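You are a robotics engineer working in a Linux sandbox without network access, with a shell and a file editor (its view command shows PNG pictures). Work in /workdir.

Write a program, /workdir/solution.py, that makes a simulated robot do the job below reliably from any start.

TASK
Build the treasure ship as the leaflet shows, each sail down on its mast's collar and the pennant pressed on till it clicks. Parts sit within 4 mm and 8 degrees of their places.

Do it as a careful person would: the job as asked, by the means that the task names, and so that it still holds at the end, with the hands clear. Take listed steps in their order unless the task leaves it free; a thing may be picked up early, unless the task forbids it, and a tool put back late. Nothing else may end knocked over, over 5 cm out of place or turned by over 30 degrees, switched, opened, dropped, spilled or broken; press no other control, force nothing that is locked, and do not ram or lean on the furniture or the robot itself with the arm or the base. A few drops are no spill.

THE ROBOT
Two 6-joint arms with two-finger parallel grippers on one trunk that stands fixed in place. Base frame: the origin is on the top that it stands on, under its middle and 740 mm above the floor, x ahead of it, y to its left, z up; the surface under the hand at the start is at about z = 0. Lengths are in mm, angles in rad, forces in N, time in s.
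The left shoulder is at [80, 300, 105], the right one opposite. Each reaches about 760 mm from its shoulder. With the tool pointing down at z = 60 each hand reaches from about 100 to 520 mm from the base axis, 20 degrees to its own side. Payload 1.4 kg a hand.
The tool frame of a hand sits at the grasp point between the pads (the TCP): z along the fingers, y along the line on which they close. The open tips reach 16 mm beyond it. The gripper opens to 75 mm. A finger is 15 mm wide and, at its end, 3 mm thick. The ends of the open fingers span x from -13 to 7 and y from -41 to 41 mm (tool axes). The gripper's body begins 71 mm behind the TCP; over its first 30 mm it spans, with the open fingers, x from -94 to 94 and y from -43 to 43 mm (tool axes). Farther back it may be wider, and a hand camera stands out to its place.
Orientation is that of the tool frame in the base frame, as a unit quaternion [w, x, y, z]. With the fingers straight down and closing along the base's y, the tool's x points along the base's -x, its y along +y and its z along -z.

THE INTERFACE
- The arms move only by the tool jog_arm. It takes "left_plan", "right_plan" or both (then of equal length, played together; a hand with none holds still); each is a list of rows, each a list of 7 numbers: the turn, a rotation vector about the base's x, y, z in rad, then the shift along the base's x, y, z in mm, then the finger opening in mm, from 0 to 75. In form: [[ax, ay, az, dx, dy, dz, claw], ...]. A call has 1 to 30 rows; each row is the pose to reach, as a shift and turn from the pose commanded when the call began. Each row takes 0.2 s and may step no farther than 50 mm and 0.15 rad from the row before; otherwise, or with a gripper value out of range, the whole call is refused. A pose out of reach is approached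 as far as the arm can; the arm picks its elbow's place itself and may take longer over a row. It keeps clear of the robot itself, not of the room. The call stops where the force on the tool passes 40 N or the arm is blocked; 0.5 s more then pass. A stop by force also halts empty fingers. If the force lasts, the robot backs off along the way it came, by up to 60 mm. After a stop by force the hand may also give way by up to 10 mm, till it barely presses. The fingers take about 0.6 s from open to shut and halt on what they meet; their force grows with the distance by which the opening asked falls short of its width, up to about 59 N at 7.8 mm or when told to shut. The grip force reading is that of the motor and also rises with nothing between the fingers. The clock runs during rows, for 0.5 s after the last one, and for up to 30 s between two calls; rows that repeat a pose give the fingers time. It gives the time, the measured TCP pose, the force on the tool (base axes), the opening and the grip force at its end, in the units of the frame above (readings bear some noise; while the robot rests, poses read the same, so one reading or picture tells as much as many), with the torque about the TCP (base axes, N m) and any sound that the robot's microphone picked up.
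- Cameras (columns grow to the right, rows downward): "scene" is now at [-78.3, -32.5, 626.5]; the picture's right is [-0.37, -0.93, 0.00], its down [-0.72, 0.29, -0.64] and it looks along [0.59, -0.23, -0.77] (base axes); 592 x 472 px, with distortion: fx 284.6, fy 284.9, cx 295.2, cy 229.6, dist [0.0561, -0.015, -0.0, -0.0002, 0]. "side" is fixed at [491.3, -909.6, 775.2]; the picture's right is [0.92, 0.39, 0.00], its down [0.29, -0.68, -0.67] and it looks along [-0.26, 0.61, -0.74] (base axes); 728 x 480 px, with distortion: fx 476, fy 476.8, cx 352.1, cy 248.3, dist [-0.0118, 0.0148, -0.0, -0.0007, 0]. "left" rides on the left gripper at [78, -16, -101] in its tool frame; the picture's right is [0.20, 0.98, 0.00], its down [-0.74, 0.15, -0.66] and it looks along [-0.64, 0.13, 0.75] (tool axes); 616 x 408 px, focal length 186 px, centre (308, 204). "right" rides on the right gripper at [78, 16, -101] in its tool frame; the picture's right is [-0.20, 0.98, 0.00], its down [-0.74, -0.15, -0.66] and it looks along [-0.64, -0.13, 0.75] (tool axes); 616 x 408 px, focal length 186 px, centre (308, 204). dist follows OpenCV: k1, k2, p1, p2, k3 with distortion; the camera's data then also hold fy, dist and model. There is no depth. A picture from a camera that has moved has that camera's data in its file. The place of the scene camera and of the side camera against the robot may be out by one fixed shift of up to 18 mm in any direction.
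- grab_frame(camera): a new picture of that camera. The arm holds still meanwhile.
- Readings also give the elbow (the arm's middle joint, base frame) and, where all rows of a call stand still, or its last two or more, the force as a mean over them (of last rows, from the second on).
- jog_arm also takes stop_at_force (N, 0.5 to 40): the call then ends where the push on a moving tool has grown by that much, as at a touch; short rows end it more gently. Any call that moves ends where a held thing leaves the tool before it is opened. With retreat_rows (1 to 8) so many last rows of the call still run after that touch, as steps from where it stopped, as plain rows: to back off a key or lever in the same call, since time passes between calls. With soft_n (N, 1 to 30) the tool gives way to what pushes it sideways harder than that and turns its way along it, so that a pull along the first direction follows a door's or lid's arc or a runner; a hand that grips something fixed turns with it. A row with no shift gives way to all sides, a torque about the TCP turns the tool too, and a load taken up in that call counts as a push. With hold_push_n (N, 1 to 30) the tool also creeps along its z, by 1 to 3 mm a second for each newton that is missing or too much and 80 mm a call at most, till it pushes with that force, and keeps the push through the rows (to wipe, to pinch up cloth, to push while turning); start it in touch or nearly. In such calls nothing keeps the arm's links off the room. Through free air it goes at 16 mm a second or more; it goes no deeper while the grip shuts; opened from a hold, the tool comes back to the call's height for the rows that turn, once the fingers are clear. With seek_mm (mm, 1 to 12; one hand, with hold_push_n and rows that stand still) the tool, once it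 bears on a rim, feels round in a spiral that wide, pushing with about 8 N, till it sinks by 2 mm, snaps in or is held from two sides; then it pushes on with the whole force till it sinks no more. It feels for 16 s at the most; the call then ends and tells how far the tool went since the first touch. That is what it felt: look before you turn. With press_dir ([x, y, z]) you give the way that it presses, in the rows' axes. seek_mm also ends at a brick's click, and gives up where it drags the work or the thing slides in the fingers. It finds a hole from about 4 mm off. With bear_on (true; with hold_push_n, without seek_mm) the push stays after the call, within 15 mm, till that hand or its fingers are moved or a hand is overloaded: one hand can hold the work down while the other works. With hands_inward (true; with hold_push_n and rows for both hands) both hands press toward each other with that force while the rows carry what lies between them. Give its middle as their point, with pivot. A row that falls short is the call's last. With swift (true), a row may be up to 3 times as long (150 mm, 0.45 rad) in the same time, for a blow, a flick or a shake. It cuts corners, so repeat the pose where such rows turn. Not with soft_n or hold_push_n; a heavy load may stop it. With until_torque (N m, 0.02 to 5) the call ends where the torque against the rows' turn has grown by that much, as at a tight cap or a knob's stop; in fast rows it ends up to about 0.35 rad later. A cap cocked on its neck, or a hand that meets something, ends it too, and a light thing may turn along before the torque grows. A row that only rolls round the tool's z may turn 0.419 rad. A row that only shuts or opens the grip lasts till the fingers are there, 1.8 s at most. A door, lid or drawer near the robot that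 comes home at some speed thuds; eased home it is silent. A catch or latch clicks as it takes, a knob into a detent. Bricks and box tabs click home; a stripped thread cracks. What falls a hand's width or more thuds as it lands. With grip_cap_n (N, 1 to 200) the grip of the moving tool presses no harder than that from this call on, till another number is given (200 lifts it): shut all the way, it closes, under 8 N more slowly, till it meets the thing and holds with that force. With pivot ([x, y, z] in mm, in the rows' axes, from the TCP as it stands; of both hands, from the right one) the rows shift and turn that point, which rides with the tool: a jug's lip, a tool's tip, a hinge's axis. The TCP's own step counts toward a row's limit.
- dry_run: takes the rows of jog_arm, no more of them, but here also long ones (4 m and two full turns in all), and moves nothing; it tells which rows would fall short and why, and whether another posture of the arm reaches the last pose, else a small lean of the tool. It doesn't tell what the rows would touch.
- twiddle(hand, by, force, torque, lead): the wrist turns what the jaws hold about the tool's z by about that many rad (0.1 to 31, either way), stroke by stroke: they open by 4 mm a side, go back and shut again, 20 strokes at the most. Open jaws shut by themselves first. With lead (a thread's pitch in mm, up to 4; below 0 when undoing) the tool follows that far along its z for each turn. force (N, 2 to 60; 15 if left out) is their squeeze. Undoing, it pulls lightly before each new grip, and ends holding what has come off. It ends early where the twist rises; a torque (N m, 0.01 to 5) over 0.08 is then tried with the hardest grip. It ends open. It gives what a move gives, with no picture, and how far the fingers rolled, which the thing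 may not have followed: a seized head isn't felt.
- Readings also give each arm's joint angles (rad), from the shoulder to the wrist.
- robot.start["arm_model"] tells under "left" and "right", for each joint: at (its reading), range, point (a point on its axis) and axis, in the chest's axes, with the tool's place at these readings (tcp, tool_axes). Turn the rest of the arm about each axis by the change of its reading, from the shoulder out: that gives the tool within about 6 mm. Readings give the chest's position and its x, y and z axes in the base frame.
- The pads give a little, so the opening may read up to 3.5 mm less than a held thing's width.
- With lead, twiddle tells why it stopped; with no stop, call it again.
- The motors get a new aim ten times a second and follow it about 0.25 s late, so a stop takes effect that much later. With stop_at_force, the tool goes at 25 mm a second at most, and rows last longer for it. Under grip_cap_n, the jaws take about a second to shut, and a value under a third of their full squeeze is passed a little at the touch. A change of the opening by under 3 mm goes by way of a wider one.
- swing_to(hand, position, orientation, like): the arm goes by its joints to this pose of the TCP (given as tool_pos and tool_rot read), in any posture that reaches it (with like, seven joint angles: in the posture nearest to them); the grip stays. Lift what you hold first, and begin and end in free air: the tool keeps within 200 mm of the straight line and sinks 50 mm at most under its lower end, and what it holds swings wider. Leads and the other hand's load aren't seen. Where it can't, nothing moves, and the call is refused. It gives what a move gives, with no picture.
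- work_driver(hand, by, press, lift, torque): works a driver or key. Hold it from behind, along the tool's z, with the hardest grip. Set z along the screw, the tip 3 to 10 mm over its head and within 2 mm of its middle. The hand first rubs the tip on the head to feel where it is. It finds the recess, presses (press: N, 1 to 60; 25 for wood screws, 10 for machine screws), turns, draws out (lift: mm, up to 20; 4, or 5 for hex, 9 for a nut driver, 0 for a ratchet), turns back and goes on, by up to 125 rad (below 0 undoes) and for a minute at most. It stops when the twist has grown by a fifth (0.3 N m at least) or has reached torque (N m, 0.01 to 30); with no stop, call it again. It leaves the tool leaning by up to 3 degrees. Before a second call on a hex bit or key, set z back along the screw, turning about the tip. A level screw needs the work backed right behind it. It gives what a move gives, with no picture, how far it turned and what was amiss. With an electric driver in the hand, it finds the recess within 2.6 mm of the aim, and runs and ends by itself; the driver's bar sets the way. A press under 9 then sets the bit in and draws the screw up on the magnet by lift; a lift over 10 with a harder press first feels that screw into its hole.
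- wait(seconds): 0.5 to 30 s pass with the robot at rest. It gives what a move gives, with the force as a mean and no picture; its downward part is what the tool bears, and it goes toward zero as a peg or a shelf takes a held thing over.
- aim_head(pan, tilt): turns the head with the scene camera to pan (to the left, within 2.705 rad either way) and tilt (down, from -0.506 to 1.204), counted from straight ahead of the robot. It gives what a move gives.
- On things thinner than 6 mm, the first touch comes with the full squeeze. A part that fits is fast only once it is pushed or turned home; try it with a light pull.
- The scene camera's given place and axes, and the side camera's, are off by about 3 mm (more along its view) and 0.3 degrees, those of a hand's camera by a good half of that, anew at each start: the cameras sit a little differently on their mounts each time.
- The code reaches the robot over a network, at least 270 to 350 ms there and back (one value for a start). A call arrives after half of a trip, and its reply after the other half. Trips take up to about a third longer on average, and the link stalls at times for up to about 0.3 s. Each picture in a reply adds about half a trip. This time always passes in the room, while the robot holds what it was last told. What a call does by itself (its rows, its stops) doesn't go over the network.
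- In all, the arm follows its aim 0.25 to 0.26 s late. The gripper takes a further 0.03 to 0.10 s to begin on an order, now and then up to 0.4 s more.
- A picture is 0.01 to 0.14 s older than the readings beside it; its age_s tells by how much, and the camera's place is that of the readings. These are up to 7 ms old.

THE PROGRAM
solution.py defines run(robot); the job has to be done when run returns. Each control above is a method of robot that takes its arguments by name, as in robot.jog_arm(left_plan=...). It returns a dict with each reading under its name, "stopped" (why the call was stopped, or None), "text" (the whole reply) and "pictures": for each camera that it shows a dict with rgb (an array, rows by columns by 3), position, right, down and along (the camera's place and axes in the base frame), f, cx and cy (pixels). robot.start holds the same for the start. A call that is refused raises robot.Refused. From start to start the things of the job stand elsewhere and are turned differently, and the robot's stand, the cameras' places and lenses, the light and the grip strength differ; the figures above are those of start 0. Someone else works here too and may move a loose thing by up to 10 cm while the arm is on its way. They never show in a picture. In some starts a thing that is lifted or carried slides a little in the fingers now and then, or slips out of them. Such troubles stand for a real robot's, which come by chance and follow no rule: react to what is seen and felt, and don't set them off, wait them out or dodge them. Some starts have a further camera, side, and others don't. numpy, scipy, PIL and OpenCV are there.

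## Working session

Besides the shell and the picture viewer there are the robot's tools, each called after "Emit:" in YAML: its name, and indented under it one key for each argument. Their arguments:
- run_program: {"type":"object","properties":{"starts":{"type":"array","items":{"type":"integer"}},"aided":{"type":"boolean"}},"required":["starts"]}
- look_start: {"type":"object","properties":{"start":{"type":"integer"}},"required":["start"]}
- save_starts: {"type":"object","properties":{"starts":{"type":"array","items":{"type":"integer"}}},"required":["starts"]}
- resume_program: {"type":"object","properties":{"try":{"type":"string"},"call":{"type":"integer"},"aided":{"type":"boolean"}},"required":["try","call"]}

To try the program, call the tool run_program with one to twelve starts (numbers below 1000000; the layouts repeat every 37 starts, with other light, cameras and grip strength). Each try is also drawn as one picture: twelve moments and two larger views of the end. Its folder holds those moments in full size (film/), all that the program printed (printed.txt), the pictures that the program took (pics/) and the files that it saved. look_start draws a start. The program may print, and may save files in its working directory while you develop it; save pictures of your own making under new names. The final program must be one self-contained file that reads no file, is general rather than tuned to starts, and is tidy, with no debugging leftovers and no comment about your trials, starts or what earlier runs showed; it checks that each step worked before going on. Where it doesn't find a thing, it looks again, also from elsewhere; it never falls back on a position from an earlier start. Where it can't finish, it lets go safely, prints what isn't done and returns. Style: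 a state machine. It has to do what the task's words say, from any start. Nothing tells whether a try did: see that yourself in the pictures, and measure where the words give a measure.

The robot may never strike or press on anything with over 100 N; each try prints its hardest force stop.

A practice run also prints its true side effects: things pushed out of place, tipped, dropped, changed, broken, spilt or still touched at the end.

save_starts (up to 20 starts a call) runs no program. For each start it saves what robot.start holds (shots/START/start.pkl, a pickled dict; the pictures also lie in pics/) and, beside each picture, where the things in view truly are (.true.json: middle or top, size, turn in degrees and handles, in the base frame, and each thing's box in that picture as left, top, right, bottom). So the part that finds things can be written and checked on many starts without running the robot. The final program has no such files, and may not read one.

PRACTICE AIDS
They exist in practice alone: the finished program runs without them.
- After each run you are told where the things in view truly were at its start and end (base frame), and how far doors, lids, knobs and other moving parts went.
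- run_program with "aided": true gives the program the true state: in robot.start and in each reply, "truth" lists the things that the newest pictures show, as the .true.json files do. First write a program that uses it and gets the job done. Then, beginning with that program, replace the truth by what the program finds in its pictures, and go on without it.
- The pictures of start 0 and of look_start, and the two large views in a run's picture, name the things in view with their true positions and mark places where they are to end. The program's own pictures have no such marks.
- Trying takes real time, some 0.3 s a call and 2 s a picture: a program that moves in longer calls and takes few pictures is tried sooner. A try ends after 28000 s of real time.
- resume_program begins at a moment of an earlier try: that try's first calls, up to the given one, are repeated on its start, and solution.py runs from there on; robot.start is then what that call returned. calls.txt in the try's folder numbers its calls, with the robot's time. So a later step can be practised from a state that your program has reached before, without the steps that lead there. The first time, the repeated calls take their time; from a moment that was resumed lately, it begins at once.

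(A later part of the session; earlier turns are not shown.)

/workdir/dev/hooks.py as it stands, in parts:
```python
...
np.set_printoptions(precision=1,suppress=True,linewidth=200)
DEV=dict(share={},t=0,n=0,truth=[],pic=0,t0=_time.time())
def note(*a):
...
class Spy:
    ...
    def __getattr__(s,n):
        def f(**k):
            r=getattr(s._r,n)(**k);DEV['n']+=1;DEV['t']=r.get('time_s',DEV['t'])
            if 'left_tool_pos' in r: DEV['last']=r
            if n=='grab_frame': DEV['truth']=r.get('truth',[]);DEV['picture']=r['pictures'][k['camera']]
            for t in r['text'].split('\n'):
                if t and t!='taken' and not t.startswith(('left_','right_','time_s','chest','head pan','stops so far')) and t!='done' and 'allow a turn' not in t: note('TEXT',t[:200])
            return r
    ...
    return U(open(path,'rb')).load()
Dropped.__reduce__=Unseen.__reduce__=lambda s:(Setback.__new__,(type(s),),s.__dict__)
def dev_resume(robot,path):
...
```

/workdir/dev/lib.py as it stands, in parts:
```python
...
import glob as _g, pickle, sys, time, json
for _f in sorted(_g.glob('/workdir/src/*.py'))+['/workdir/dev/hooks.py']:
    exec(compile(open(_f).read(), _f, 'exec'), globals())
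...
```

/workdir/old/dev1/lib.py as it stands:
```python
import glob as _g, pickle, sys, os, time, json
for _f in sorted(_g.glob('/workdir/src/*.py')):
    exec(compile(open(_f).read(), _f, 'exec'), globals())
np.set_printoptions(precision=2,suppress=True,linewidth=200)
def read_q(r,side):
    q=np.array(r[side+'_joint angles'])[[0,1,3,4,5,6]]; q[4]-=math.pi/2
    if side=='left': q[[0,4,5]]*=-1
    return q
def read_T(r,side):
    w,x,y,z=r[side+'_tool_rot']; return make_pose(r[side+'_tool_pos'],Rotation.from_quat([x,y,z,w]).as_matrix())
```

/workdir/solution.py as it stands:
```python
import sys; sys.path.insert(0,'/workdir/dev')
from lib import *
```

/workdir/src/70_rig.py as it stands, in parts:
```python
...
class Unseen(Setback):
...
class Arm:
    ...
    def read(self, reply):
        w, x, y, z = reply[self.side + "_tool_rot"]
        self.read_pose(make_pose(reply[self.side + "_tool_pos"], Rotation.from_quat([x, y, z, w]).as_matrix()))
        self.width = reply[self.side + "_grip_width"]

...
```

```bash
cd /workdir; cat build.py dev/lib.py; python - <<'EOF'
s=open('/workdir/dev/hooks.py').read()
if 'DEV_CAP' not in s:
    s=s.replace("r=getattr(s._r,n)(**k);DEV['n']+=1;","assert DEV['n']<DEV_CAP,'cap'\n            r=getattr(s._r,n)(**k);DEV['n']+=1;").replace("DEV=dict(","DEV_CAP=850\nDEV=dict(")
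    s=s.replace("Dropped.__reduce__=Unseen.__reduce__=","Setback.__reduce__=")
    s+='''
_run=run
def run(robot):
    try: _run(robot)
    except AssertionError as e: print('cut off:',e)
'''
    open('/workdir/dev/hooks.py','w').write(s)
EOF
cat > devbuild.sh <<'EOF'
#!/bin/bash
cd /workdir; (for f in src/*.py; do cat $f; echo; echo; done; cat dev/hooks.py) > solution.py
EOF
chmod +x devbuild.sh; ./devbuild.sh; python -c "import solution; print('ok')"; (python tmp/mock.py 2 & python tmp/mock.py 28; wait) 2>&1 | tail; grep TOWED tmp/m2/log.txt
```

```text
import glob,re
head='''"""Builds the treasure ship.

The robot finds the kit by fitting the edges of known shapes to its pictures, and keeps all poses, with its own errors,
in one Kalman filter. A state machine then takes the leaflet's steps in order: it plans a grasp, fetches the part, lines
it up by sight, feels it home, looks whether it sits right, and recovers from whatever went wrong.
"""

'''
parts=[''.join(l for l in open(f) if not l.rstrip().endswith('# dev')).strip('\n') for f in sorted(glob.glob('/workdir/src/*.py'))]
open('/workdir/solution.py','w').write(head+'\n\n\n'.join(parts)+'\n')
import os
os.environ.setdefault('OMP_NUM_THREADS','1');os.environ.setdefault('OPENBLAS_NUM_THREADS','1')
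import glob as _g, pickle, sys, time, json
for _f in sorted(_g.glob('/workdir/src/*.py'))+['/workdir/dev/hooks.py']:
    exec(compile(open(_f).read(), _f, 'exec'), globals())
KINDS={k.name:k for k in list(globals().values()) if isinstance(k,Kind)}
def read_q(r,side):
    q=np.array(r[side+'_joint angles'])[[0,1,3,4,5,6]]; q[4]-=math.pi/2
    if side=='left': q[[0,4,5]]*=-1
    return q
def read_T(r,side):
    w,x,y,z=r[side+'_tool_rot']; return make_pose(r[side+'_tool_pos'],Rotation.from_quat([x,y,z,w]).as_matrix())
ok
The ship is built.
264 89 82 199
The ship is built.
281 114 109 199
```

Emit:
run_program:
  starts: [74,75,76,77,79,80,81,85,86,87,88,89]
  aided: true

```text
start 74: the program crashed; ended at 0 s after 0 calls; force stops 0; side effects: none; picture: runs/023_start74/film.png
truly, at the start (base frame, mm): ship hull middle [320.0, -186.0, 29.0], turned -92.0 degrees; short mast middle [349.0, -415.0, 81.0], turned -75.0 degrees; small sail middle [210.0, -165.0, 37.0], turned -23.0 degrees; tall mast middle [367.0, -482.0, 108.0], turned -75.0 degrees; large sail middle [281.0, -467.0, 58.0], turned -75.0 degrees; short mast middle [385.0, -550.0, 81.0], turned -75.0 degrees; small sail middle [191.0, -454.0, 45.0], turned 45.0 degrees; ship cabin middle [160.0, -76.0, 14.0], turned -86.0 degrees; cabin roof middle [592.0, 141.0, 13.0], turned -85.0 degrees; treasure chest middle [290.0, 30.0, 23.0], turned 17.0 degrees; barrel middle [316.0, 89.0, 23.0], turned -118.0 degrees; barrel middle [439.0, -98.0, 15.0], turned -9.0 degrees; rudder middle [395.0, 183.0, 36.0], turned -90.0 degrees; masthead pennant middle [526.0, -571.0, 13.0], turned -121.0 degrees; ship rigging tray middle [285.0, -504.0, 13.0], turned -75.0 degrees; ship cargo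 tray middle [325.0, 125.0, 12.0], turned -90.0 degrees
truly, at the end (base frame, mm): ship hull middle [320.0, -186.0, 29.0], turned -92.0 degrees; short mast middle [349.0, -415.0, 81.0], turned -75.0 degrees; small sail middle [210.0, -165.0, 37.0], turned -23.0 degrees; tall mast middle [367.0, -482.0, 108.0], turned -75.0 degrees; large sail middle [281.0, -467.0, 58.0], turned -75.0 degrees; short mast middle [385.0, -550.0, 81.0], turned -75.0 degrees; small sail middle [191.0, -454.0, 45.0], turned 45.0 degrees; ship cabin middle [160.0, -76.0, 14.0], turned -86.0 degrees; cabin roof middle [592.0, 141.0, 13.0], turned -85.0 degrees; treasure chest middle [290.0, 30.0, 23.0], turned 17.0 degrees; barrel middle [316.0, 89.0, 23.0], turned -118.0 degrees; barrel middle [439.0, -98.0, 15.0], turned -9.0 degrees; rudder middle [395.0, 183.0, 36.0], turned -90.0 degrees; masthead pennant middle [526.0, -571.0, 13.0], turned -121.0 degrees; ship rigging tray middle [285.0, -504.0, 13.0], turned -75.0 degrees; ship cargo tray middle [325.0, 125.0, 12.0], turned -90.0 degrees
Traceback (most recent call last):
  File "solution.py", line 2677, in run
    try: _run(robot)
         ~~~~^^^^^^^
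  File "solution.py", line 2612, in run
    Shipwright(robot).run()
    ~~~~~~~~~~~~~~~~~~~~~^^
  File "solution.py", line 2399, in run
    dev_save(self, state)  # dev
    ~~~~~~~~^^^^^^^^^^^^^
  File "solution.py", line 2661, in dev_save
    with open('states/%d.pkl'%DEV['n'],'wb') as f: P(f).dump((job,state.__name__))
                                                   ~~~~~~~~~^^^^^^^^^^^^^^^^^^^^^^
_pickle.PicklingError: Can't pickle <class '<run_path>.Shipwright'>: import of module '<run_path>' failed

start 75: the program crashed; ended at 0 s after 0 calls; force stops 0; side effects: none; picture: runs/023_start75/film.png
truly, at the start (base frame, mm): ship hull middle [282.0, 8.0, 29.0], turned 177.0 degrees; short mast middle [391.0, -225.0, 81.0], turned -79.0 degrees; small sail middle [250.0, -89.0, 37.0], turned 91.0 degrees; tall mast middle [402.0, -294.0, 108.0], turned -81.0 degrees; large sail middle [318.0, -270.0, 58.0], turned -81.0 degrees; short mast middle [413.0, -363.0, 81.0], turned -81.0 degrees; small sail middle [279.0, -338.0, 45.0], turned 141.0 degrees; ship cabin middle [244.0, 212.0, 22.0], turned 109.0 degrees; cabin roof middle [352.0, 349.0, 21.0], turned -34.0 degrees; treasure chest middle [295.0, 102.0, 15.0], turned -176.0 degrees; barrel middle [460.0, 21.0, 15.0], turned -163.0 degrees; barrel middle [202.0, 122.0, 15.0], turned -125.0 degrees; rudder middle [414.0, 337.0, 36.0], turned -94.0 degrees; masthead pennant middle [199.0, -300.0, 21.0], turned 21.0 degrees; ship cargo tray middle [340.0, 285.0, 12.0], turned -94.0 degrees; ship rigging tray middle [318.0, -308.0, 13.0], turned -81.0 degrees
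truly, at the end (base frame, mm): ship hull middle [282.0, 8.0, 29.0], turned 177.0 degrees; short mast middle [391.0, -225.0, 81.0], turned -79.0 degrees; small sail middle [250.0, -89.0, 37.0], turned 91.0 degrees; tall mast middle [402.0, -294.0, 108.0], turned -81.0 degrees; large sail middle [318.0, -270.0, 58.0], turned -81.0 degrees; short mast middle [413.0, -363.0, 81.0], turned -81.0 degrees; small sail middle [279.0, -338.0, 45.0], turned 141.0 degrees; ship cabin middle [244.0, 212.0, 22.0], turned 109.0 degrees; cabin roof middle [352.0, 349.0, 21.0], turned -34.0 degrees; treasure chest middle [295.0, 102.0, 15.0], turned -176.0 degrees; barrel middle [460.0, 21.0, 15.0], turned -163.0 degrees; barrel middle [202.0, 122.0, 15.0], turned -125.0 degrees; rudder middle [414.0, 337.0, 36.0], turned -94.0 degrees; masthead pennant middle [199.0, -300.0, 21.0], turned 21.0 degrees; ship cargo tray middle [340.0, 285.0, 12.0], turned -94.0 degrees; ship rigging tray middle [318.0, -308.0, 13.0], turned -81.0 degrees
Traceback (most recent call last):
  File "solution.py", line 2677, in run
    try: _run(robot)
         ~~~~^^^^^^^
  File "solution.py", line 2612, in run
    Shipwright(robot).run()
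    ~~~~~~~~~~~~~~~~~~~~~^^
  File "solution.py", line 2399, in run
    dev_save(self, state)  # dev
    ~~~~~~~~^^^^^^^^^^^^^
  File "solution.py", line 2661, in dev_save
    with open('states/%d.pkl'%DEV['n'],'wb') as f: P(f).dump((job,state.__name__))
                                                   ~~~~~~~~~^^^^^^^^^^^^^^^^^^^^^^
_pickle.PicklingError: Can't pickle <class '<run_path>.Shipwright'>: import of module '<run_path>' failed

start 76: the program crashed; ended at 0 s after 0 calls; force stops 0; side effects: none; picture: runs/023_start76/film.png
truly, at the start (base frame, mm): ship hull middle [303.0, -211.0, 29.0], turned -88.0 degrees; short mast middle [344.0, -451.0, 81.0], turned -78.0 degrees; small sail middle [162.0, -221.0, 37.0], turned -109.0 degrees; tall mast middle [358.0, -520.0, 108.0], turned -78.0 degrees; large sail middle [274.0, -500.0, 58.0], turned -78.0 degrees; short mast middle [373.0, -588.0, 81.0], turned -78.0 degrees; small sail middle [34.0, -489.0, 37.0], turned 43.0 degrees; ship cabin middle [523.0, 82.0, 14.0], turned -49.0 degrees; cabin roof middle [289.0, 40.0, 21.0], turned -171.0 degrees; treasure chest middle [252.0, 119.0, 23.0], turned -24.0 degrees; barrel middle [257.0, 176.0, 23.0], turned -16.0 degrees; barrel middle [417.0, -121.0, 15.0], turned 49.0 degrees; rudder middle [345.0, 133.0, 36.0], turned -90.0 degrees; masthead pennant middle [288.0, -581.0, 21.0], turned 78.0 degrees; ship rigging tray middle [275.0, -538.0, 13.0], turned -78.0 degrees; ship cargo tray middle [275.0, 75.0, 12.0], turned -90.0 degrees
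truly, at the end (base frame, mm): ship hull middle [303.0, -211.0, 29.0], turned -88.0 degrees; short mast middle [344.0, -451.0, 81.0], turned -78.0 degrees; small sail middle [162.0, -221.0, 37.0], turned -109.0 degrees; tall mast middle [358.0, -520.0, 108.0], turned -78.0 degrees; large sail middle [274.0, -500.0, 58.0], turned -78.0 degrees; short mast middle [373.0, -588.0, 81.0], turned -78.0 degrees; small sail middle [34.0, -489.0, 37.0], turned 43.0 degrees; ship cabin middle [523.0, 82.0, 14.0], turned -49.0 degrees; cabin roof middle [289.0, 40.0, 21.0], turned -171.0 degrees; treasure chest middle [252.0, 119.0, 23.0], turned -24.0 degrees; barrel middle [257.0, 176.0, 23.0], turned -16.0 degrees; barrel middle [417.0, -121.0, 15.0], turned 49.0 degrees; rudder middle [345.0, 133.0, 36.0], turned -90.0 degrees; masthead pennant middle [288.0, -581.0, 21.0], turned 78.0 degrees; ship rigging tray middle [275.0, -538.0, 13.0], turned -78.0 degrees; ship cargo tray middle [275.0, 75.0, 12.0], turned -90.0 degrees
Traceback (most recent call last):
  File "solution.py", line 2677, in run
    try: _run(robot)
         ~~~~^^^^^^^
  File "solution.py", line 2612, in run
    Shipwright(robot).run()
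    ~~~~~~~~~~~~~~~~~~~~~^^
  File "solution.py", line 2399, in run
    dev_save(self, state)  # dev
    ~~~~~~~~^^^^^^^^^^^^^
  File "solution.py", line 2661, in dev_save
    with open('states/%d.pkl'%DEV['n'],'wb') as f: P(f).dump((job,state.__name__))
                                                   ~~~~~~~~~^^^^^^^^^^^^^^^^^^^^^^
_pickle.PicklingError: Can't pickle <class '<run_path>.Shipwright'>: import of module '<run_path>' failed

start 77: the program crashed; ended at 0 s after 0 calls; force stops 0; side effects: none; picture: runs/023_start77/film.png
truly, at the start (base frame, mm): ship hull middle [314.0, 37.0, 29.0], turned 90.0 degrees; short mast middle [382.0, -196.0, 81.0], turned -96.0 degrees; small sail middle [418.0, -432.0, 37.0], turned 160.0 degrees; tall mast middle [375.0, -266.0, 108.0], turned -96.0 degrees; large sail middle [301.0, -222.0, 58.0], turned -96.0 degrees; short mast middle [369.0, -336.0, 81.0], turned -96.0 degrees; small sail middle [300.0, -310.0, 45.0], turned 118.0 degrees; ship cabin middle [193.0, 142.0, 14.0], turned 63.0 degrees; cabin roof middle [584.0, 329.0, 13.0], turned 35.0 degrees; treasure chest middle [156.0, -11.0, 15.0], turned -152.0 degrees; barrel middle [343.0, 257.0, 23.0], turned -89.0 degrees; barrel middle [99.0, 156.0, 15.0], turned 128.0 degrees; rudder middle [391.0, 388.0, 36.0], turned -89.0 degrees; masthead pennant middle [419.0, 82.0, 13.0], turned -61.0 degrees; ship cargo tray middle [322.0, 329.0, 12.0], turned -89.0 degrees; ship rigging tray middle [291.0, -258.0, 13.0], turned -96.0 degrees
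truly, at the end (base frame, mm): ship hull middle [314.0, 37.0, 29.0], turned 90.0 degrees; short mast middle [382.0, -196.0, 81.0], turned -96.0 degrees; small sail middle [418.0, -432.0, 37.0], turned 160.0 degrees; tall mast middle [375.0, -266.0, 108.0], turned -96.0 degrees; large sail middle [301.0, -222.0, 58.0], turned -96.0 degrees; short mast middle [369.0, -336.0, 81.0], turned -96.0 degrees; small sail middle [300.0, -310.0, 45.0], turned 118.0 degrees; ship cabin middle [193.0, 142.0, 14.0], turned 63.0 degrees; cabin roof middle [584.0, 329.0, 13.0], turned 35.0 degrees; treasure chest middle [156.0, -11.0, 15.0], turned -152.0 degrees; barrel middle [343.0, 257.0, 23.0], turned -89.0 degrees; barrel middle [99.0, 156.0, 15.0], turned 128.0 degrees; rudder middle [391.0, 388.0, 36.0], turned -89.0 degrees; masthead pennant middle [419.0, 82.0, 13.0], turned -61.0 degrees; ship cargo tray middle [322.0, 329.0, 12.0], turned -89.0 degrees; ship rigging tray middle [291.0, -258.0, 13.0], turned -96.0 degrees
Traceback (most recent call last):
  File "solution.py", line 2677, in run
    try: _run(robot)
         ~~~~^^^^^^^
  File "solution.py", line 2612, in run
    Shipwright(robot).run()
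    ~~~~~~~~~~~~~~~~~~~~~^^
  File "solution.py", line 2399, in run
    dev_save(self, state)  # dev
    ~~~~~~~~^^^^^^^^^^^^^
  File "solution.py", line 2661, in dev_save
    with open('states/%d.pkl'%DEV['n'],'wb') as f: P(f).dump((job,state.__name__))
                                                   ~~~~~~~~~^^^^^^^^^^^^^^^^^^^^^^
_pickle.PicklingError: Can't pickle <class '<run_path>.Shipwright'>: import of module '<run_path>' failed

start 79: the program crashed; ended at 0 s after 0 calls; force stops 0; side effects: none; picture: runs/023_start79/film.png
truly, at the start (base frame, mm): ship hull middle [274.0, 66.0, 29.0], turned -87.0 degrees; short mast middle [360.0, -165.0, 81.0], turned -90.0 degrees; small sail middle [128.0, 122.0, 37.0], turned -19.0 degrees; tall mast middle [360.0, -235.0, 108.0], turned -90.0 degrees; large sail middle [281.0, -198.0, 58.0], turned -90.0 degrees; short mast middle [360.0, -305.0, 81.0], turned -90.0 degrees; small sail middle [125.0, -21.0, 37.0], turned -23.0 degrees; ship cabin middle [240.0, 481.0, 22.0], turned -106.0 degrees; cabin roof middle [320.0, 304.0, 21.0], turned 29.0 degrees; treasure chest middle [182.0, 37.0, 15.0], turned -5.0 degrees; barrel middle [427.0, 408.0, 15.0], turned -22.0 degrees; barrel middle [160.0, 173.0, 15.0], turned 123.0 degrees; rudder middle [353.0, 450.0, 36.0], turned -89.0 degrees; masthead pennant middle [459.0, -319.0, 13.0], turned -72.0 degrees; ship rigging tray middle [275.0, -235.0, 13.0], turned -90.0 degrees; ship cargo tray middle [285.0, 390.0, 12.0], turned -89.0 degrees
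truly, at the end (base frame, mm): ship hull middle [274.0, 66.0, 29.0], turned -87.0 degrees; short mast middle [360.0, -165.0, 81.0], turned -90.0 degrees; small sail middle [128.0, 122.0, 37.0], turned -19.0 degrees; tall mast middle [360.0, -235.0, 108.0], turned -90.0 degrees; large sail middle [281.0, -198.0, 58.0], turned -90.0 degrees; short mast middle [360.0, -305.0, 81.0], turned -90.0 degrees; small sail middle [125.0, -21.0, 37.0], turned -23.0 degrees; ship cabin middle [240.0, 481.0, 22.0], turned -106.0 degrees; cabin roof middle [320.0, 304.0, 21.0], turned 29.0 degrees; treasure chest middle [182.0, 37.0, 15.0], turned -5.0 degrees; barrel middle [427.0, 408.0, 15.0], turned -22.0 degrees; barrel middle [160.0, 173.0, 15.0], turned 123.0 degrees; rudder middle [353.0, 450.0, 36.0], turned -89.0 degrees; masthead pennant middle [459.0, -319.0, 13.0], turned -72.0 degrees; ship rigging tray middle [275.0, -235.0, 13.0], turned -90.0 degrees; ship cargo tray middle [285.0, 390.0, 12.0], turned -89.0 degrees
Traceback (most recent call last):
  File "solution.py", line 2677, in run
    try: _run(robot)
         ~~~~^^^^^^^
  File "solution.py", line 2612, in run
    Shipwright(robot).run()
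    ~~~~~~~~~~~~~~~~~~~~~^^
  File "solution.py", line 2399, in run
    dev_save(self, state)  # dev
    ~~~~~~~~^^^^^^^^^^^^^
  File "solution.py", line 2661, in dev_save
    with open('states/%d.pkl'%DEV['n'],'wb') as f: P(f).dump((job,state.__name__))
                                                   ~~~~~~~~~^^^^^^^^^^^^^^^^^^^^^^
_pickle.PicklingError: Can't pickle <class '<run_path>.Shipwright'>: import of module '<run_path>' failed

start 80: the program crashed; ended at 0 s after 0 calls; force stops 0; side effects: none; picture: runs/023_start80/film.png
truly, at the start (base frame, mm): ship hull middle [301.0, 215.0, 29.0], turned 82.0 degrees; short mast middle [417.0, -16.0, 81.0], turned -90.0 degrees; small sail middle [434.0, 100.0, 37.0], turned -89.0 degrees; tall mast middle [418.0, -86.0, 108.0], turned -90.0 degrees; large sail middle [339.0, -50.0, 58.0], turned -90.0 degrees; short mast middle [418.0, -156.0, 81.0], turned -90.0 degrees; small sail middle [154.0, -86.0, 37.0], turned 87.0 degrees; ship cabin middle [248.0, 625.0, 22.0], turned 116.0 degrees; cabin roof middle [77.0, 442.0, 13.0], turned 55.0 degrees; treasure chest middle [430.0, 468.0, 23.0], turned 13.0 degrees; barrel middle [454.0, 335.0, 15.0], turned -125.0 degrees; barrel middle [173.0, 255.0, 15.0], turned 123.0 degrees; rudder middle [403.0, 593.0, 36.0], turned -92.0 degrees; masthead pennant middle [103.0, 86.0, 13.0], turned -27.0 degrees; treasure ship leaflet middle [586.0, 200.0, 133.0], turned -91.0 degrees; ship rigging tray middle [333.0, -87.0, 13.0], turned -90.0 degrees
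truly, at the end (base frame, mm): ship hull middle [301.0, 215.0, 29.0], turned 82.0 degrees; short mast middle [417.0, -16.0, 81.0], turned -90.0 degrees; small sail middle [434.0, 100.0, 37.0], turned -89.0 degrees; tall mast middle [418.0, -86.0, 108.0], turned -90.0 degrees; large sail middle [339.0, -50.0, 58.0], turned -90.0 degrees; short mast middle [418.0, -156.0, 81.0], turned -90.0 degrees; small sail middle [154.0, -86.0, 37.0], turned 87.0 degrees; ship cabin middle [248.0, 625.0, 22.0], turned 116.0 degrees; cabin roof middle [77.0, 442.0, 13.0], turned 55.0 degrees; treasure chest middle [430.0, 468.0, 23.0], turned 13.0 degrees; barrel middle [454.0, 335.0, 15.0], turned -125.0 degrees; barrel middle [173.0, 255.0, 15.0], turned 123.0 degrees; rudder middle [403.0, 593.0, 36.0], turned -92.0 degrees; masthead pennant middle [103.0, 86.0, 13.0], turned -27.0 degrees; treasure ship leaflet middle [586.0, 200.0, 133.0], turned -91.0 degrees; ship rigging tray middle [333.0, -87.0, 13.0], turned -90.0 degrees
Traceback (most recent call last):
  File "solution.py", line 2677, in run
    try: _run(robot)
         ~~~~^^^^^^^
  File "solution.py", line 2612, in run
    Shipwright(robot).run()
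    ~~~~~~~~~~~~~~~~~~~~~^^
  File "solution.py", line 2399, in run
    dev_save(self, state)  # dev
    ~~~~~~~~^^^^^^^^^^^^^
  File "solution.py", line 2661, in dev_save
    with open('states/%d.pkl'%DEV['n'],'wb') as f: P(f).dump((job,state.__name__))
                                                   ~~~~~~~~~^^^^^^^^^^^^^^^^^^^^^^
_pickle.PicklingError: Can't pickle <class '<run_path>.Shipwright'>: import of module '<run_path>' failed

start 81: the program crashed; ended at 0 s after 0 calls; force stops 0; side effects: none; picture: runs/023_start81/film.png
truly, at the start (base frame, mm): ship hull middle [338.0, 31.0, 29.0], turned -89.0 degrees; short mast middle [424.0, -215.0, 81.0], turned -91.0 degrees; small sail middle [162.0, -272.0, 37.0], turned -76.0 degrees; tall mast middle [423.0, -285.0, 108.0], turned -91.0 degrees; large sail middle [345.0, -247.0, 58.0], turned -91.0 degrees; short mast middle [422.0, -355.0, 81.0], turned -91.0 degrees; small sail middle [111.0, -123.0, 37.0], turned -128.0 degrees; ship cabin middle [152.0, 259.0, 14.0], turned 125.0 degrees; cabin roof middle [182.0, 106.0, 13.0], turned -97.0 degrees; treasure chest middle [244.0, 164.0, 15.0], turned 95.0 degrees; barrel middle [143.0, 369.0, 15.0], turned 157.0 degrees; barrel middle [265.0, -87.0, 15.0], turned -116.0 degrees; rudder middle [405.0, 393.0, 36.0], turned -96.0 degrees; masthead pennant middle [236.0, -237.0, 21.0], turned -10.0 degrees; ship rigging tray middle [338.0, -284.0, 13.0], turned -91.0 degrees; ship cargo tray middle [329.0, 343.0, 12.0], turned -96.0 degrees
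truly, at the end (base frame, mm): ship hull middle [338.0, 31.0, 29.0], turned -89.0 degrees; short mast middle [424.0, -215.0, 81.0], turned -91.0 degrees; small sail middle [162.0, -272.0, 37.0], turned -76.0 degrees; tall mast middle [423.0, -285.0, 108.0], turned -91.0 degrees; large sail middle [345.0, -247.0, 58.0], turned -91.0 degrees; short mast middle [422.0, -355.0, 81.0], turned -91.0 degrees; small sail middle [111.0, -123.0, 37.0], turned -128.0 degrees; ship cabin middle [152.0, 259.0, 14.0], turned 125.0 degrees; cabin roof middle [182.0, 106.0, 13.0], turned -97.0 degrees; treasure chest middle [244.0, 164.0, 15.0], turned 95.0 degrees; barrel middle [143.0, 369.0, 15.0], turned 157.0 degrees; barrel middle [265.0, -87.0, 15.0], turned -116.0 degrees; rudder middle [405.0, 393.0, 36.0], turned -96.0 degrees; masthead pennant middle [236.0, -237.0, 21.0], turned -10.0 degrees; ship rigging tray middle [338.0, -284.0, 13.0], turned -91.0 degrees; ship cargo tray middle [329.0, 343.0, 12.0], turned -96.0 degrees
Traceback (most recent call last):
  File "solution.py", line 2677, in run
    try: _run(robot)
         ~~~~^^^^^^^
  File "solution.py", line 2612, in run
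    Shipwright(robot).run()
    ~~~~~~~~~~~~~~~~~~~~~^^
  File "solution.py", line 2399, in run
    dev_save(self, state)  # dev
    ~~~~~~~~^^^^^^^^^^^^^
  File "solution.py", line 2661, in dev_save
    with open('states/%d.pkl'%DEV['n'],'wb') as f: P(f).dump((job,state.__name__))
                                                   ~~~~~~~~~^^^^^^^^^^^^^^^^^^^^^^
_pickle.PicklingError: Can't pickle <class '<run_path>.Shipwright'>: import of module '<run_path>' failed

start 85: the program crashed; ended at 0 s after 0 calls; force stops 0; side effects: none; picture: runs/023_start85/film.png
truly, at the start (base frame, mm): ship hull middle [335.0, 25.0, 29.0], turned -85.0 degrees; short mast middle [394.0, -205.0, 81.0], turned -92.0 degrees; small sail middle [190.0, 8.0, 37.0], turned -126.0 degrees; tall mast middle [391.0, -275.0, 108.0], turned -92.0 degrees; large sail middle [314.0, -235.0, 58.0], turned -92.0 degrees; short mast middle [389.0, -345.0, 81.0], turned -92.0 degrees; small sail middle [511.0, -476.0, 37.0], turned 88.0 degrees; ship cabin middle [227.0, 117.0, 14.0], turned -168.0 degrees; cabin roof middle [539.0, 346.0, 13.0], turned 22.0 degrees; treasure chest middle [220.0, 447.0, 23.0], turned 100.0 degrees; barrel middle [429.0, 173.0, 15.0], turned -49.0 degrees; barrel middle [313.0, 251.0, 23.0], turned -66.0 degrees; rudder middle [376.0, 401.0, 36.0], turned -92.0 degrees; masthead pennant middle [329.0, -442.0, 13.0], turned 24.0 degrees; ship cargo tray middle [304.0, 346.0, 12.0], turned -92.0 degrees; ship rigging tray middle [306.0, -272.0, 13.0], turned -92.0 degrees
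truly, at the end (base frame, mm): ship hull middle [335.0, 25.0, 29.0], turned -85.0 degrees; short mast middle [394.0, -205.0, 81.0], turned -92.0 degrees; small sail middle [190.0, 8.0, 37.0], turned -126.0 degrees; tall mast middle [391.0, -275.0, 108.0], turned -92.0 degrees; large sail middle [314.0, -235.0, 58.0], turned -92.0 degrees; short mast middle [389.0, -345.0, 81.0], turned -92.0 degrees; small sail middle [511.0, -476.0, 37.0], turned 88.0 degrees; ship cabin middle [227.0, 117.0, 14.0], turned -168.0 degrees; cabin roof middle [539.0, 346.0, 13.0], turned 22.0 degrees; treasure chest middle [220.0, 447.0, 23.0], turned 100.0 degrees; barrel middle [429.0, 173.0, 15.0], turned -49.0 degrees; barrel middle [313.0, 251.0, 23.0], turned -66.0 degrees; rudder middle [376.0, 401.0, 36.0], turned -92.0 degrees; masthead pennant middle [329.0, -442.0, 13.0], turned 24.0 degrees; ship cargo tray middle [304.0, 346.0, 12.0], turned -92.0 degrees; ship rigging tray middle [306.0, -272.0, 13.0], turned -92.0 degrees
Traceback (most recent call last):
  File "solution.py", line 2677, in run
    try: _run(robot)
         ~~~~^^^^^^^
  File "solution.py", line 2612, in run
    Shipwright(robot).run()
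    ~~~~~~~~~~~~~~~~~~~~~^^
  File "solution.py", line 2399, in run
    dev_save(self, state)  # dev
    ~~~~~~~~^^^^^^^^^^^^^
  File "solution.py", line 2661, in dev_save
    with open('states/%d.pkl'%DEV['n'],'wb') as f: P(f).dump((job,state.__name__))
                                                   ~~~~~~~~~^^^^^^^^^^^^^^^^^^^^^^
_pickle.PicklingError: Can't pickle <class '<run_path>.Shipwright'>: import of module '<run_path>' failed

start 86: the program crashed; ended at 0 s after 0 calls; force stops 0; side effects: none; picture: runs/023_start86/film.png
truly, at the start (base frame, mm): ship hull middle [238.0, 49.0, 29.0], turned -23.0 degrees; short mast middle [404.0, -168.0, 81.0], turned -97.0 degrees; small sail middle [273.0, -184.0, 45.0], turned 93.0 degrees; tall mast middle [395.0, -237.0, 108.0], turned -97.0 degrees; large sail middle [322.0, -191.0, 58.0], turned -97.0 degrees; short mast middle [387.0, -306.0, 81.0], turned -97.0 degrees; small sail middle [547.0, -332.0, 37.0], turned -112.0 degrees; ship cabin middle [250.0, 452.0, 22.0], turned -1.0 degrees; cabin roof middle [396.0, 359.0, 21.0], turned -131.0 degrees; treasure chest middle [427.0, 159.0, 15.0], turned 52.0 degrees; barrel middle [514.0, 497.0, 15.0], turned -113.0 degrees; barrel middle [383.0, 215.0, 15.0], turned -70.0 degrees; rudder middle [395.0, 433.0, 36.0], turned -90.0 degrees; masthead pennant middle [280.0, -270.0, 21.0], turned 54.0 degrees; ship cargo tray middle [325.0, 375.0, 12.0], turned -90.0 degrees; ship rigging tray middle [311.0, -227.0, 13.0], turned -97.0 degrees
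truly, at the end (base frame, mm): ship hull middle [238.0, 49.0, 29.0], turned -23.0 degrees; short mast middle [404.0, -168.0, 81.0], turned -97.0 degrees; small sail middle [273.0, -184.0, 45.0], turned 93.0 degrees; tall mast middle [395.0, -237.0, 108.0], turned -97.0 degrees; large sail middle [322.0, -191.0, 58.0], turned -97.0 degrees; short mast middle [387.0, -306.0, 81.0], turned -97.0 degrees; small sail middle [547.0, -332.0, 37.0], turned -112.0 degrees; ship cabin middle [250.0, 452.0, 22.0], turned -1.0 degrees; cabin roof middle [396.0, 359.0, 21.0], turned -131.0 degrees; treasure chest middle [427.0, 159.0, 15.0], turned 52.0 degrees; barrel middle [514.0, 497.0, 15.0], turned -113.0 degrees; barrel middle [383.0, 215.0, 15.0], turned -70.0 degrees; rudder middle [395.0, 433.0, 36.0], turned -90.0 degrees; masthead pennant middle [280.0, -270.0, 21.0], turned 54.0 degrees; ship cargo tray middle [325.0, 375.0, 12.0], turned -90.0 degrees; ship rigging tray middle [311.0, -227.0, 13.0], turned -97.0 degrees
Traceback (most recent call last):
  File "solution.py", line 2677, in run
    try: _run(robot)
         ~~~~^^^^^^^
  File "solution.py", line 2612, in run
    Shipwright(robot).run()
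    ~~~~~~~~~~~~~~~~~~~~~^^
  File "solution.py", line 2399, in run
    dev_save(self, state)  # dev
    ~~~~~~~~^^^^^^^^^^^^^
  File "solution.py", line 2661, in dev_save
    with open('states/%d.pkl'%DEV['n'],'wb') as f: P(f).dump((job,state.__name__))
                                                   ~~~~~~~~~^^^^^^^^^^^^^^^^^^^^^^
_pickle.PicklingError: Can't pickle <class '<run_path>.Shipwright'>: import of module '<run_path>' failed

start 87: the program crashed; ended at 0 s after 0 calls; force stops 0; side effects: none; picture: runs/023_start87/film.png
truly, at the start (base frame, mm): ship hull middle [232.0, 23.0, 29.0], turned -117.0 degrees; short mast middle [425.0, -198.0, 81.0], turned -89.0 degrees; small sail middle [315.0, -468.0, 37.0], turned 77.0 degrees; tall mast middle [427.0, -268.0, 108.0], turned -89.0 degrees; large sail middle [347.0, -232.0, 58.0], turned -89.0 degrees; short mast middle [428.0, -338.0, 81.0], turned -89.0 degrees; small sail middle [57.0, -111.0, 37.0], turned 26.0 degrees; ship cabin middle [388.0, -51.0, 14.0], turned 129.0 degrees; cabin roof middle [157.0, 404.0, 13.0], turned -178.0 degrees; treasure chest middle [388.0, 51.0, 15.0], turned 51.0 degrees; barrel middle [63.0, 177.0, 15.0], turned -159.0 degrees; barrel middle [305.0, 265.0, 23.0], turned -127.0 degrees; rudder middle [395.0, 383.0, 36.0], turned -90.0 degrees; masthead pennant middle [307.0, -195.0, 21.0], turned -114.0 degrees; ship rigging tray middle [342.0, -269.0, 13.0], turned -89.0 degrees; ship cargo tray middle [325.0, 325.0, 12.0], turned -90.0 degrees
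truly, at the end (base frame, mm): ship hull middle [232.0, 23.0, 29.0], turned -117.0 degrees; short mast middle [425.0, -198.0, 81.0], turned -89.0 degrees; small sail middle [315.0, -468.0, 37.0], turned 77.0 degrees; tall mast middle [427.0, -268.0, 108.0], turned -89.0 degrees; large sail middle [347.0, -232.0, 58.0], turned -89.0 degrees; short mast middle [428.0, -338.0, 81.0], turned -89.0 degrees; small sail middle [57.0, -111.0, 37.0], turned 26.0 degrees; ship cabin middle [388.0, -51.0, 14.0], turned 129.0 degrees; cabin roof middle [157.0, 404.0, 13.0], turned -178.0 degrees; treasure chest middle [388.0, 51.0, 15.0], turned 51.0 degrees; barrel middle [63.0, 177.0, 15.0], turned -159.0 degrees; barrel middle [305.0, 265.0, 23.0], turned -127.0 degrees; rudder middle [395.0, 383.0, 36.0], turned -90.0 degrees; masthead pennant middle [307.0, -195.0, 21.0], turned -114.0 degrees; ship rigging tray middle [342.0, -269.0, 13.0], turned -89.0 degrees; ship cargo tray middle [325.0, 325.0, 12.0], turned -90.0 degrees
Traceback (most recent call last):
  File "solution.py", line 2677, in run
    try: _run(robot)
         ~~~~^^^^^^^
  File "solution.py", line 2612, in run
    Shipwright(robot).run()
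    ~~~~~~~~~~~~~~~~~~~~~^^
  File "solution.py", line 2399, in run
    dev_save(self, state)  # dev
    ~~~~~~~~^^^^^^^^^^^^^
  File "solution.py", line 2661, in dev_save
    with open('states/%d.pkl'%DEV['n'],'wb') as f: P(f).dump((job,state.__name__))
                                                   ~~~~~~~~~^^^^^^^^^^^^^^^^^^^^^^
_pickle.PicklingError: Can't pickle <class '<run_path>.Shipwright'>: import of module '<run_path>' failed

start 88: the program crashed; ended at 0 s after 0 calls; force stops 0; side effects: none; picture: runs/023_start88/film.png
truly, at the start (base frame, mm): ship hull middle [323.0, 6.0, 29.0], turned -84.0 degrees; short mast middle [410.0, -215.0, 81.0], turned -90.0 degrees; small sail middle [214.0, 45.0, 37.0], turned 0.0 degrees; tall mast middle [410.0, -285.0, 108.0], turned -90.0 degrees; large sail middle [331.0, -248.0, 58.0], turned -90.0 degrees; short mast middle [410.0, -355.0, 81.0], turned -90.0 degrees; small sail middle [200.0, -74.0, 37.0], turned 114.0 degrees; ship cabin middle [450.0, 8.0, 14.0], turned 36.0 degrees; cabin roof middle [127.0, 124.0, 13.0], turned 151.0 degrees; treasure chest middle [245.0, 362.0, 23.0], turned -43.0 degrees; barrel middle [536.0, 500.0, 15.0], turned 175.0 degrees; barrel middle [438.0, 344.0, 23.0], turned 43.0 degrees; rudder middle [404.0, 368.0, 36.0], turned -89.0 degrees; masthead pennant middle [403.0, -493.0, 13.0], turned -169.0 degrees; ship rigging tray middle [325.0, -285.0, 13.0], turned -90.0 degrees; ship cargo tray middle [335.0, 308.0, 12.0], turned -89.0 degrees
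truly, at the end (base frame, mm): ship hull middle [323.0, 6.0, 29.0], turned -84.0 degrees; short mast middle [410.0, -215.0, 81.0], turned -90.0 degrees; small sail middle [214.0, 45.0, 37.0], turned 0.0 degrees; tall mast middle [410.0, -285.0, 108.0], turned -90.0 degrees; large sail middle [331.0, -248.0, 58.0], turned -90.0 degrees; short mast middle [410.0, -355.0, 81.0], turned -90.0 degrees; small sail middle [200.0, -74.0, 37.0], turned 114.0 degrees; ship cabin middle [450.0, 8.0, 14.0], turned 36.0 degrees; cabin roof middle [127.0, 124.0, 13.0], turned 151.0 degrees; treasure chest middle [245.0, 362.0, 23.0], turned -43.0 degrees; barrel middle [536.0, 500.0, 15.0], turned 175.0 degrees; barrel middle [438.0, 344.0, 23.0], turned 43.0 degrees; rudder middle [404.0, 368.0, 36.0], turned -89.0 degrees; masthead pennant middle [403.0, -493.0, 13.0], turned -169.0 degrees; ship rigging tray middle [325.0, -285.0, 13.0], turned -90.0 degrees; ship cargo tray middle [335.0, 308.0, 12.0], turned -89.0 degrees
Traceback (most recent call last):
  File "solution.py", line 2677, in run
    try: _run(robot)
         ~~~~^^^^^^^
  File "solution.py", line 2612, in run
    Shipwright(robot).run()
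    ~~~~~~~~~~~~~~~~~~~~~^^
  File "solution.py", line 2399, in run
    dev_save(self, state)  # dev
    ~~~~~~~~^^^^^^^^^^^^^
  File "solution.py", line 2661, in dev_save
    with open('states/%d.pkl'%DEV['n'],'wb') as f: P(f).dump((job,state.__name__))
                                                   ~~~~~~~~~^^^^^^^^^^^^^^^^^^^^^^
_pickle.PicklingError: Can't pickle <class '<run_path>.Shipwright'>: import of module '<run_path>' failed

start 89: the program crashed; ended at 0 s after 0 calls; force stops 0; side effects: none; picture: runs/023_start89/film.png
truly, at the start (base frame, mm): ship hull middle [236.0, 57.0, 29.0], turned 170.0 degrees; short mast middle [410.0, -115.0, 81.0], turned -90.0 degrees; small sail middle [430.0, -3.0, 37.0], turned -105.0 degrees; tall mast middle [410.0, -185.0, 108.0], turned -90.0 degrees; large sail middle [331.0, -148.0, 58.0], turned -90.0 degrees; short mast middle [410.0, -255.0, 81.0], turned -90.0 degrees; small sail middle [50.0, -167.0, 37.0], turned -20.0 degrees; ship cabin middle [337.0, 203.0, 14.0], turned 112.0 degrees; cabin roof middle [218.0, 203.0, 13.0], turned -91.0 degrees; treasure chest middle [131.0, 493.0, 15.0], turned 56.0 degrees; barrel middle [429.0, 422.0, 23.0], turned -36.0 degrees; barrel middle [410.0, 253.0, 15.0], turned 71.0 degrees; rudder middle [393.0, 466.0, 36.0], turned -90.0 degrees; masthead pennant middle [146.0, -204.0, 13.0], turned -45.0 degrees; ship rigging tray middle [325.0, -185.0, 13.0], turned -90.0 degrees; ship cargo tray middle [323.0, 409.0, 12.0], turned -90.0 degrees
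truly, at the end (base frame, mm): ship hull middle [236.0, 57.0, 29.0], turned 170.0 degrees; short mast middle [410.0, -115.0, 81.0], turned -90.0 degrees; small sail middle [430.0, -3.0, 37.0], turned -105.0 degrees; tall mast middle [410.0, -185.0, 108.0], turned -90.0 degrees; large sail middle [331.0, -148.0, 58.0], turned -90.0 degrees; short mast middle [410.0, -255.0, 81.0], turned -90.0 degrees; small sail middle [50.0, -167.0, 37.0], turned -20.0 degrees; ship cabin middle [337.0, 203.0, 14.0], turned 112.0 degrees; cabin roof middle [218.0, 203.0, 13.0], turned -91.0 degrees; treasure chest middle [131.0, 493.0, 15.0], turned 56.0 degrees; barrel middle [429.0, 422.0, 23.0], turned -36.0 degrees; barrel middle [410.0, 253.0, 15.0], turned 71.0 degrees; rudder middle [393.0, 466.0, 36.0], turned -90.0 degrees; masthead pennant middle [146.0, -204.0, 13.0], turned -45.0 degrees; ship rigging tray middle [325.0, -185.0, 13.0], turned -90.0 degrees; ship cargo tray middle [323.0, 409.0, 12.0], turned -90.0 degrees
Traceback (most recent call last):
  File "solution.py", line 2677, in run
    try: _run(robot)
         ~~~~^^^^^^^
  File "solution.py", line 2612, in run
    Shipwright(robot).run()
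    ~~~~~~~~~~~~~~~~~~~~~^^
  File "solution.py", line 2399, in run
    dev_save(self, state)  # dev
    ~~~~~~~~^^^^^^^^^^^^^
  File "solution.py", line 2661, in dev_save
    with open('states/%d.pkl'%DEV['n'],'wb') as f: P(f).dump((job,state.__name__))
                                                   ~~~~~~~~~^^^^^^^^^^^^^^^^^^^^^^
_pickle.PicklingError: Can't pickle <class '<run_path>.Shipwright'>: import of module '<run_path>' failed
```

```bash
cd /workdir && ls && cat dev/stub.py && wc -l src/*.py && cat build.py
```

```text
build.py
dev
devbuild.sh
lg
lk2
old
pics
runs
shots
solution.py
src
start0
tmp
import sys; sys.path.insert(0,'/workdir/dev')
from lib import *
    96 src/10_geometry.py
   123 src/20_arm.py
   158 src/40_shapes.py
   107 src/42_space.py
   186 src/45_parts.py
   229 src/50_sight.py
    93 src/52_spotting.py
   155 src/55_belief.py
    76 src/60_grasps.py
   377 src/70_rig.py
   318 src/75_survey.py
   202 src/80_plans.py
   231 src/85_handling.py
   235 src/90_job.py
  2586 total
import glob,re
head='''"""Builds the treasure ship.

The robot finds the kit by fitting the edges of known shapes to its pictures, and keeps all poses, with its own errors,
in one Kalman filter. A state machine then takes the leaflet's steps in order: it plans a grasp, fetches the part, lines
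it up by sight, feels it home, looks whether it sits right, and recovers from whatever went wrong.
"""

'''
parts=[''.join(l for l in open(f) if not l.rstrip().endswith('# dev')).strip('\n') for f in sorted(glob.glob('/workdir/src/*.py'))]
open('/workdir/solution.py','w').write(head+'\n\n\n'.join(parts)+'\n')
```

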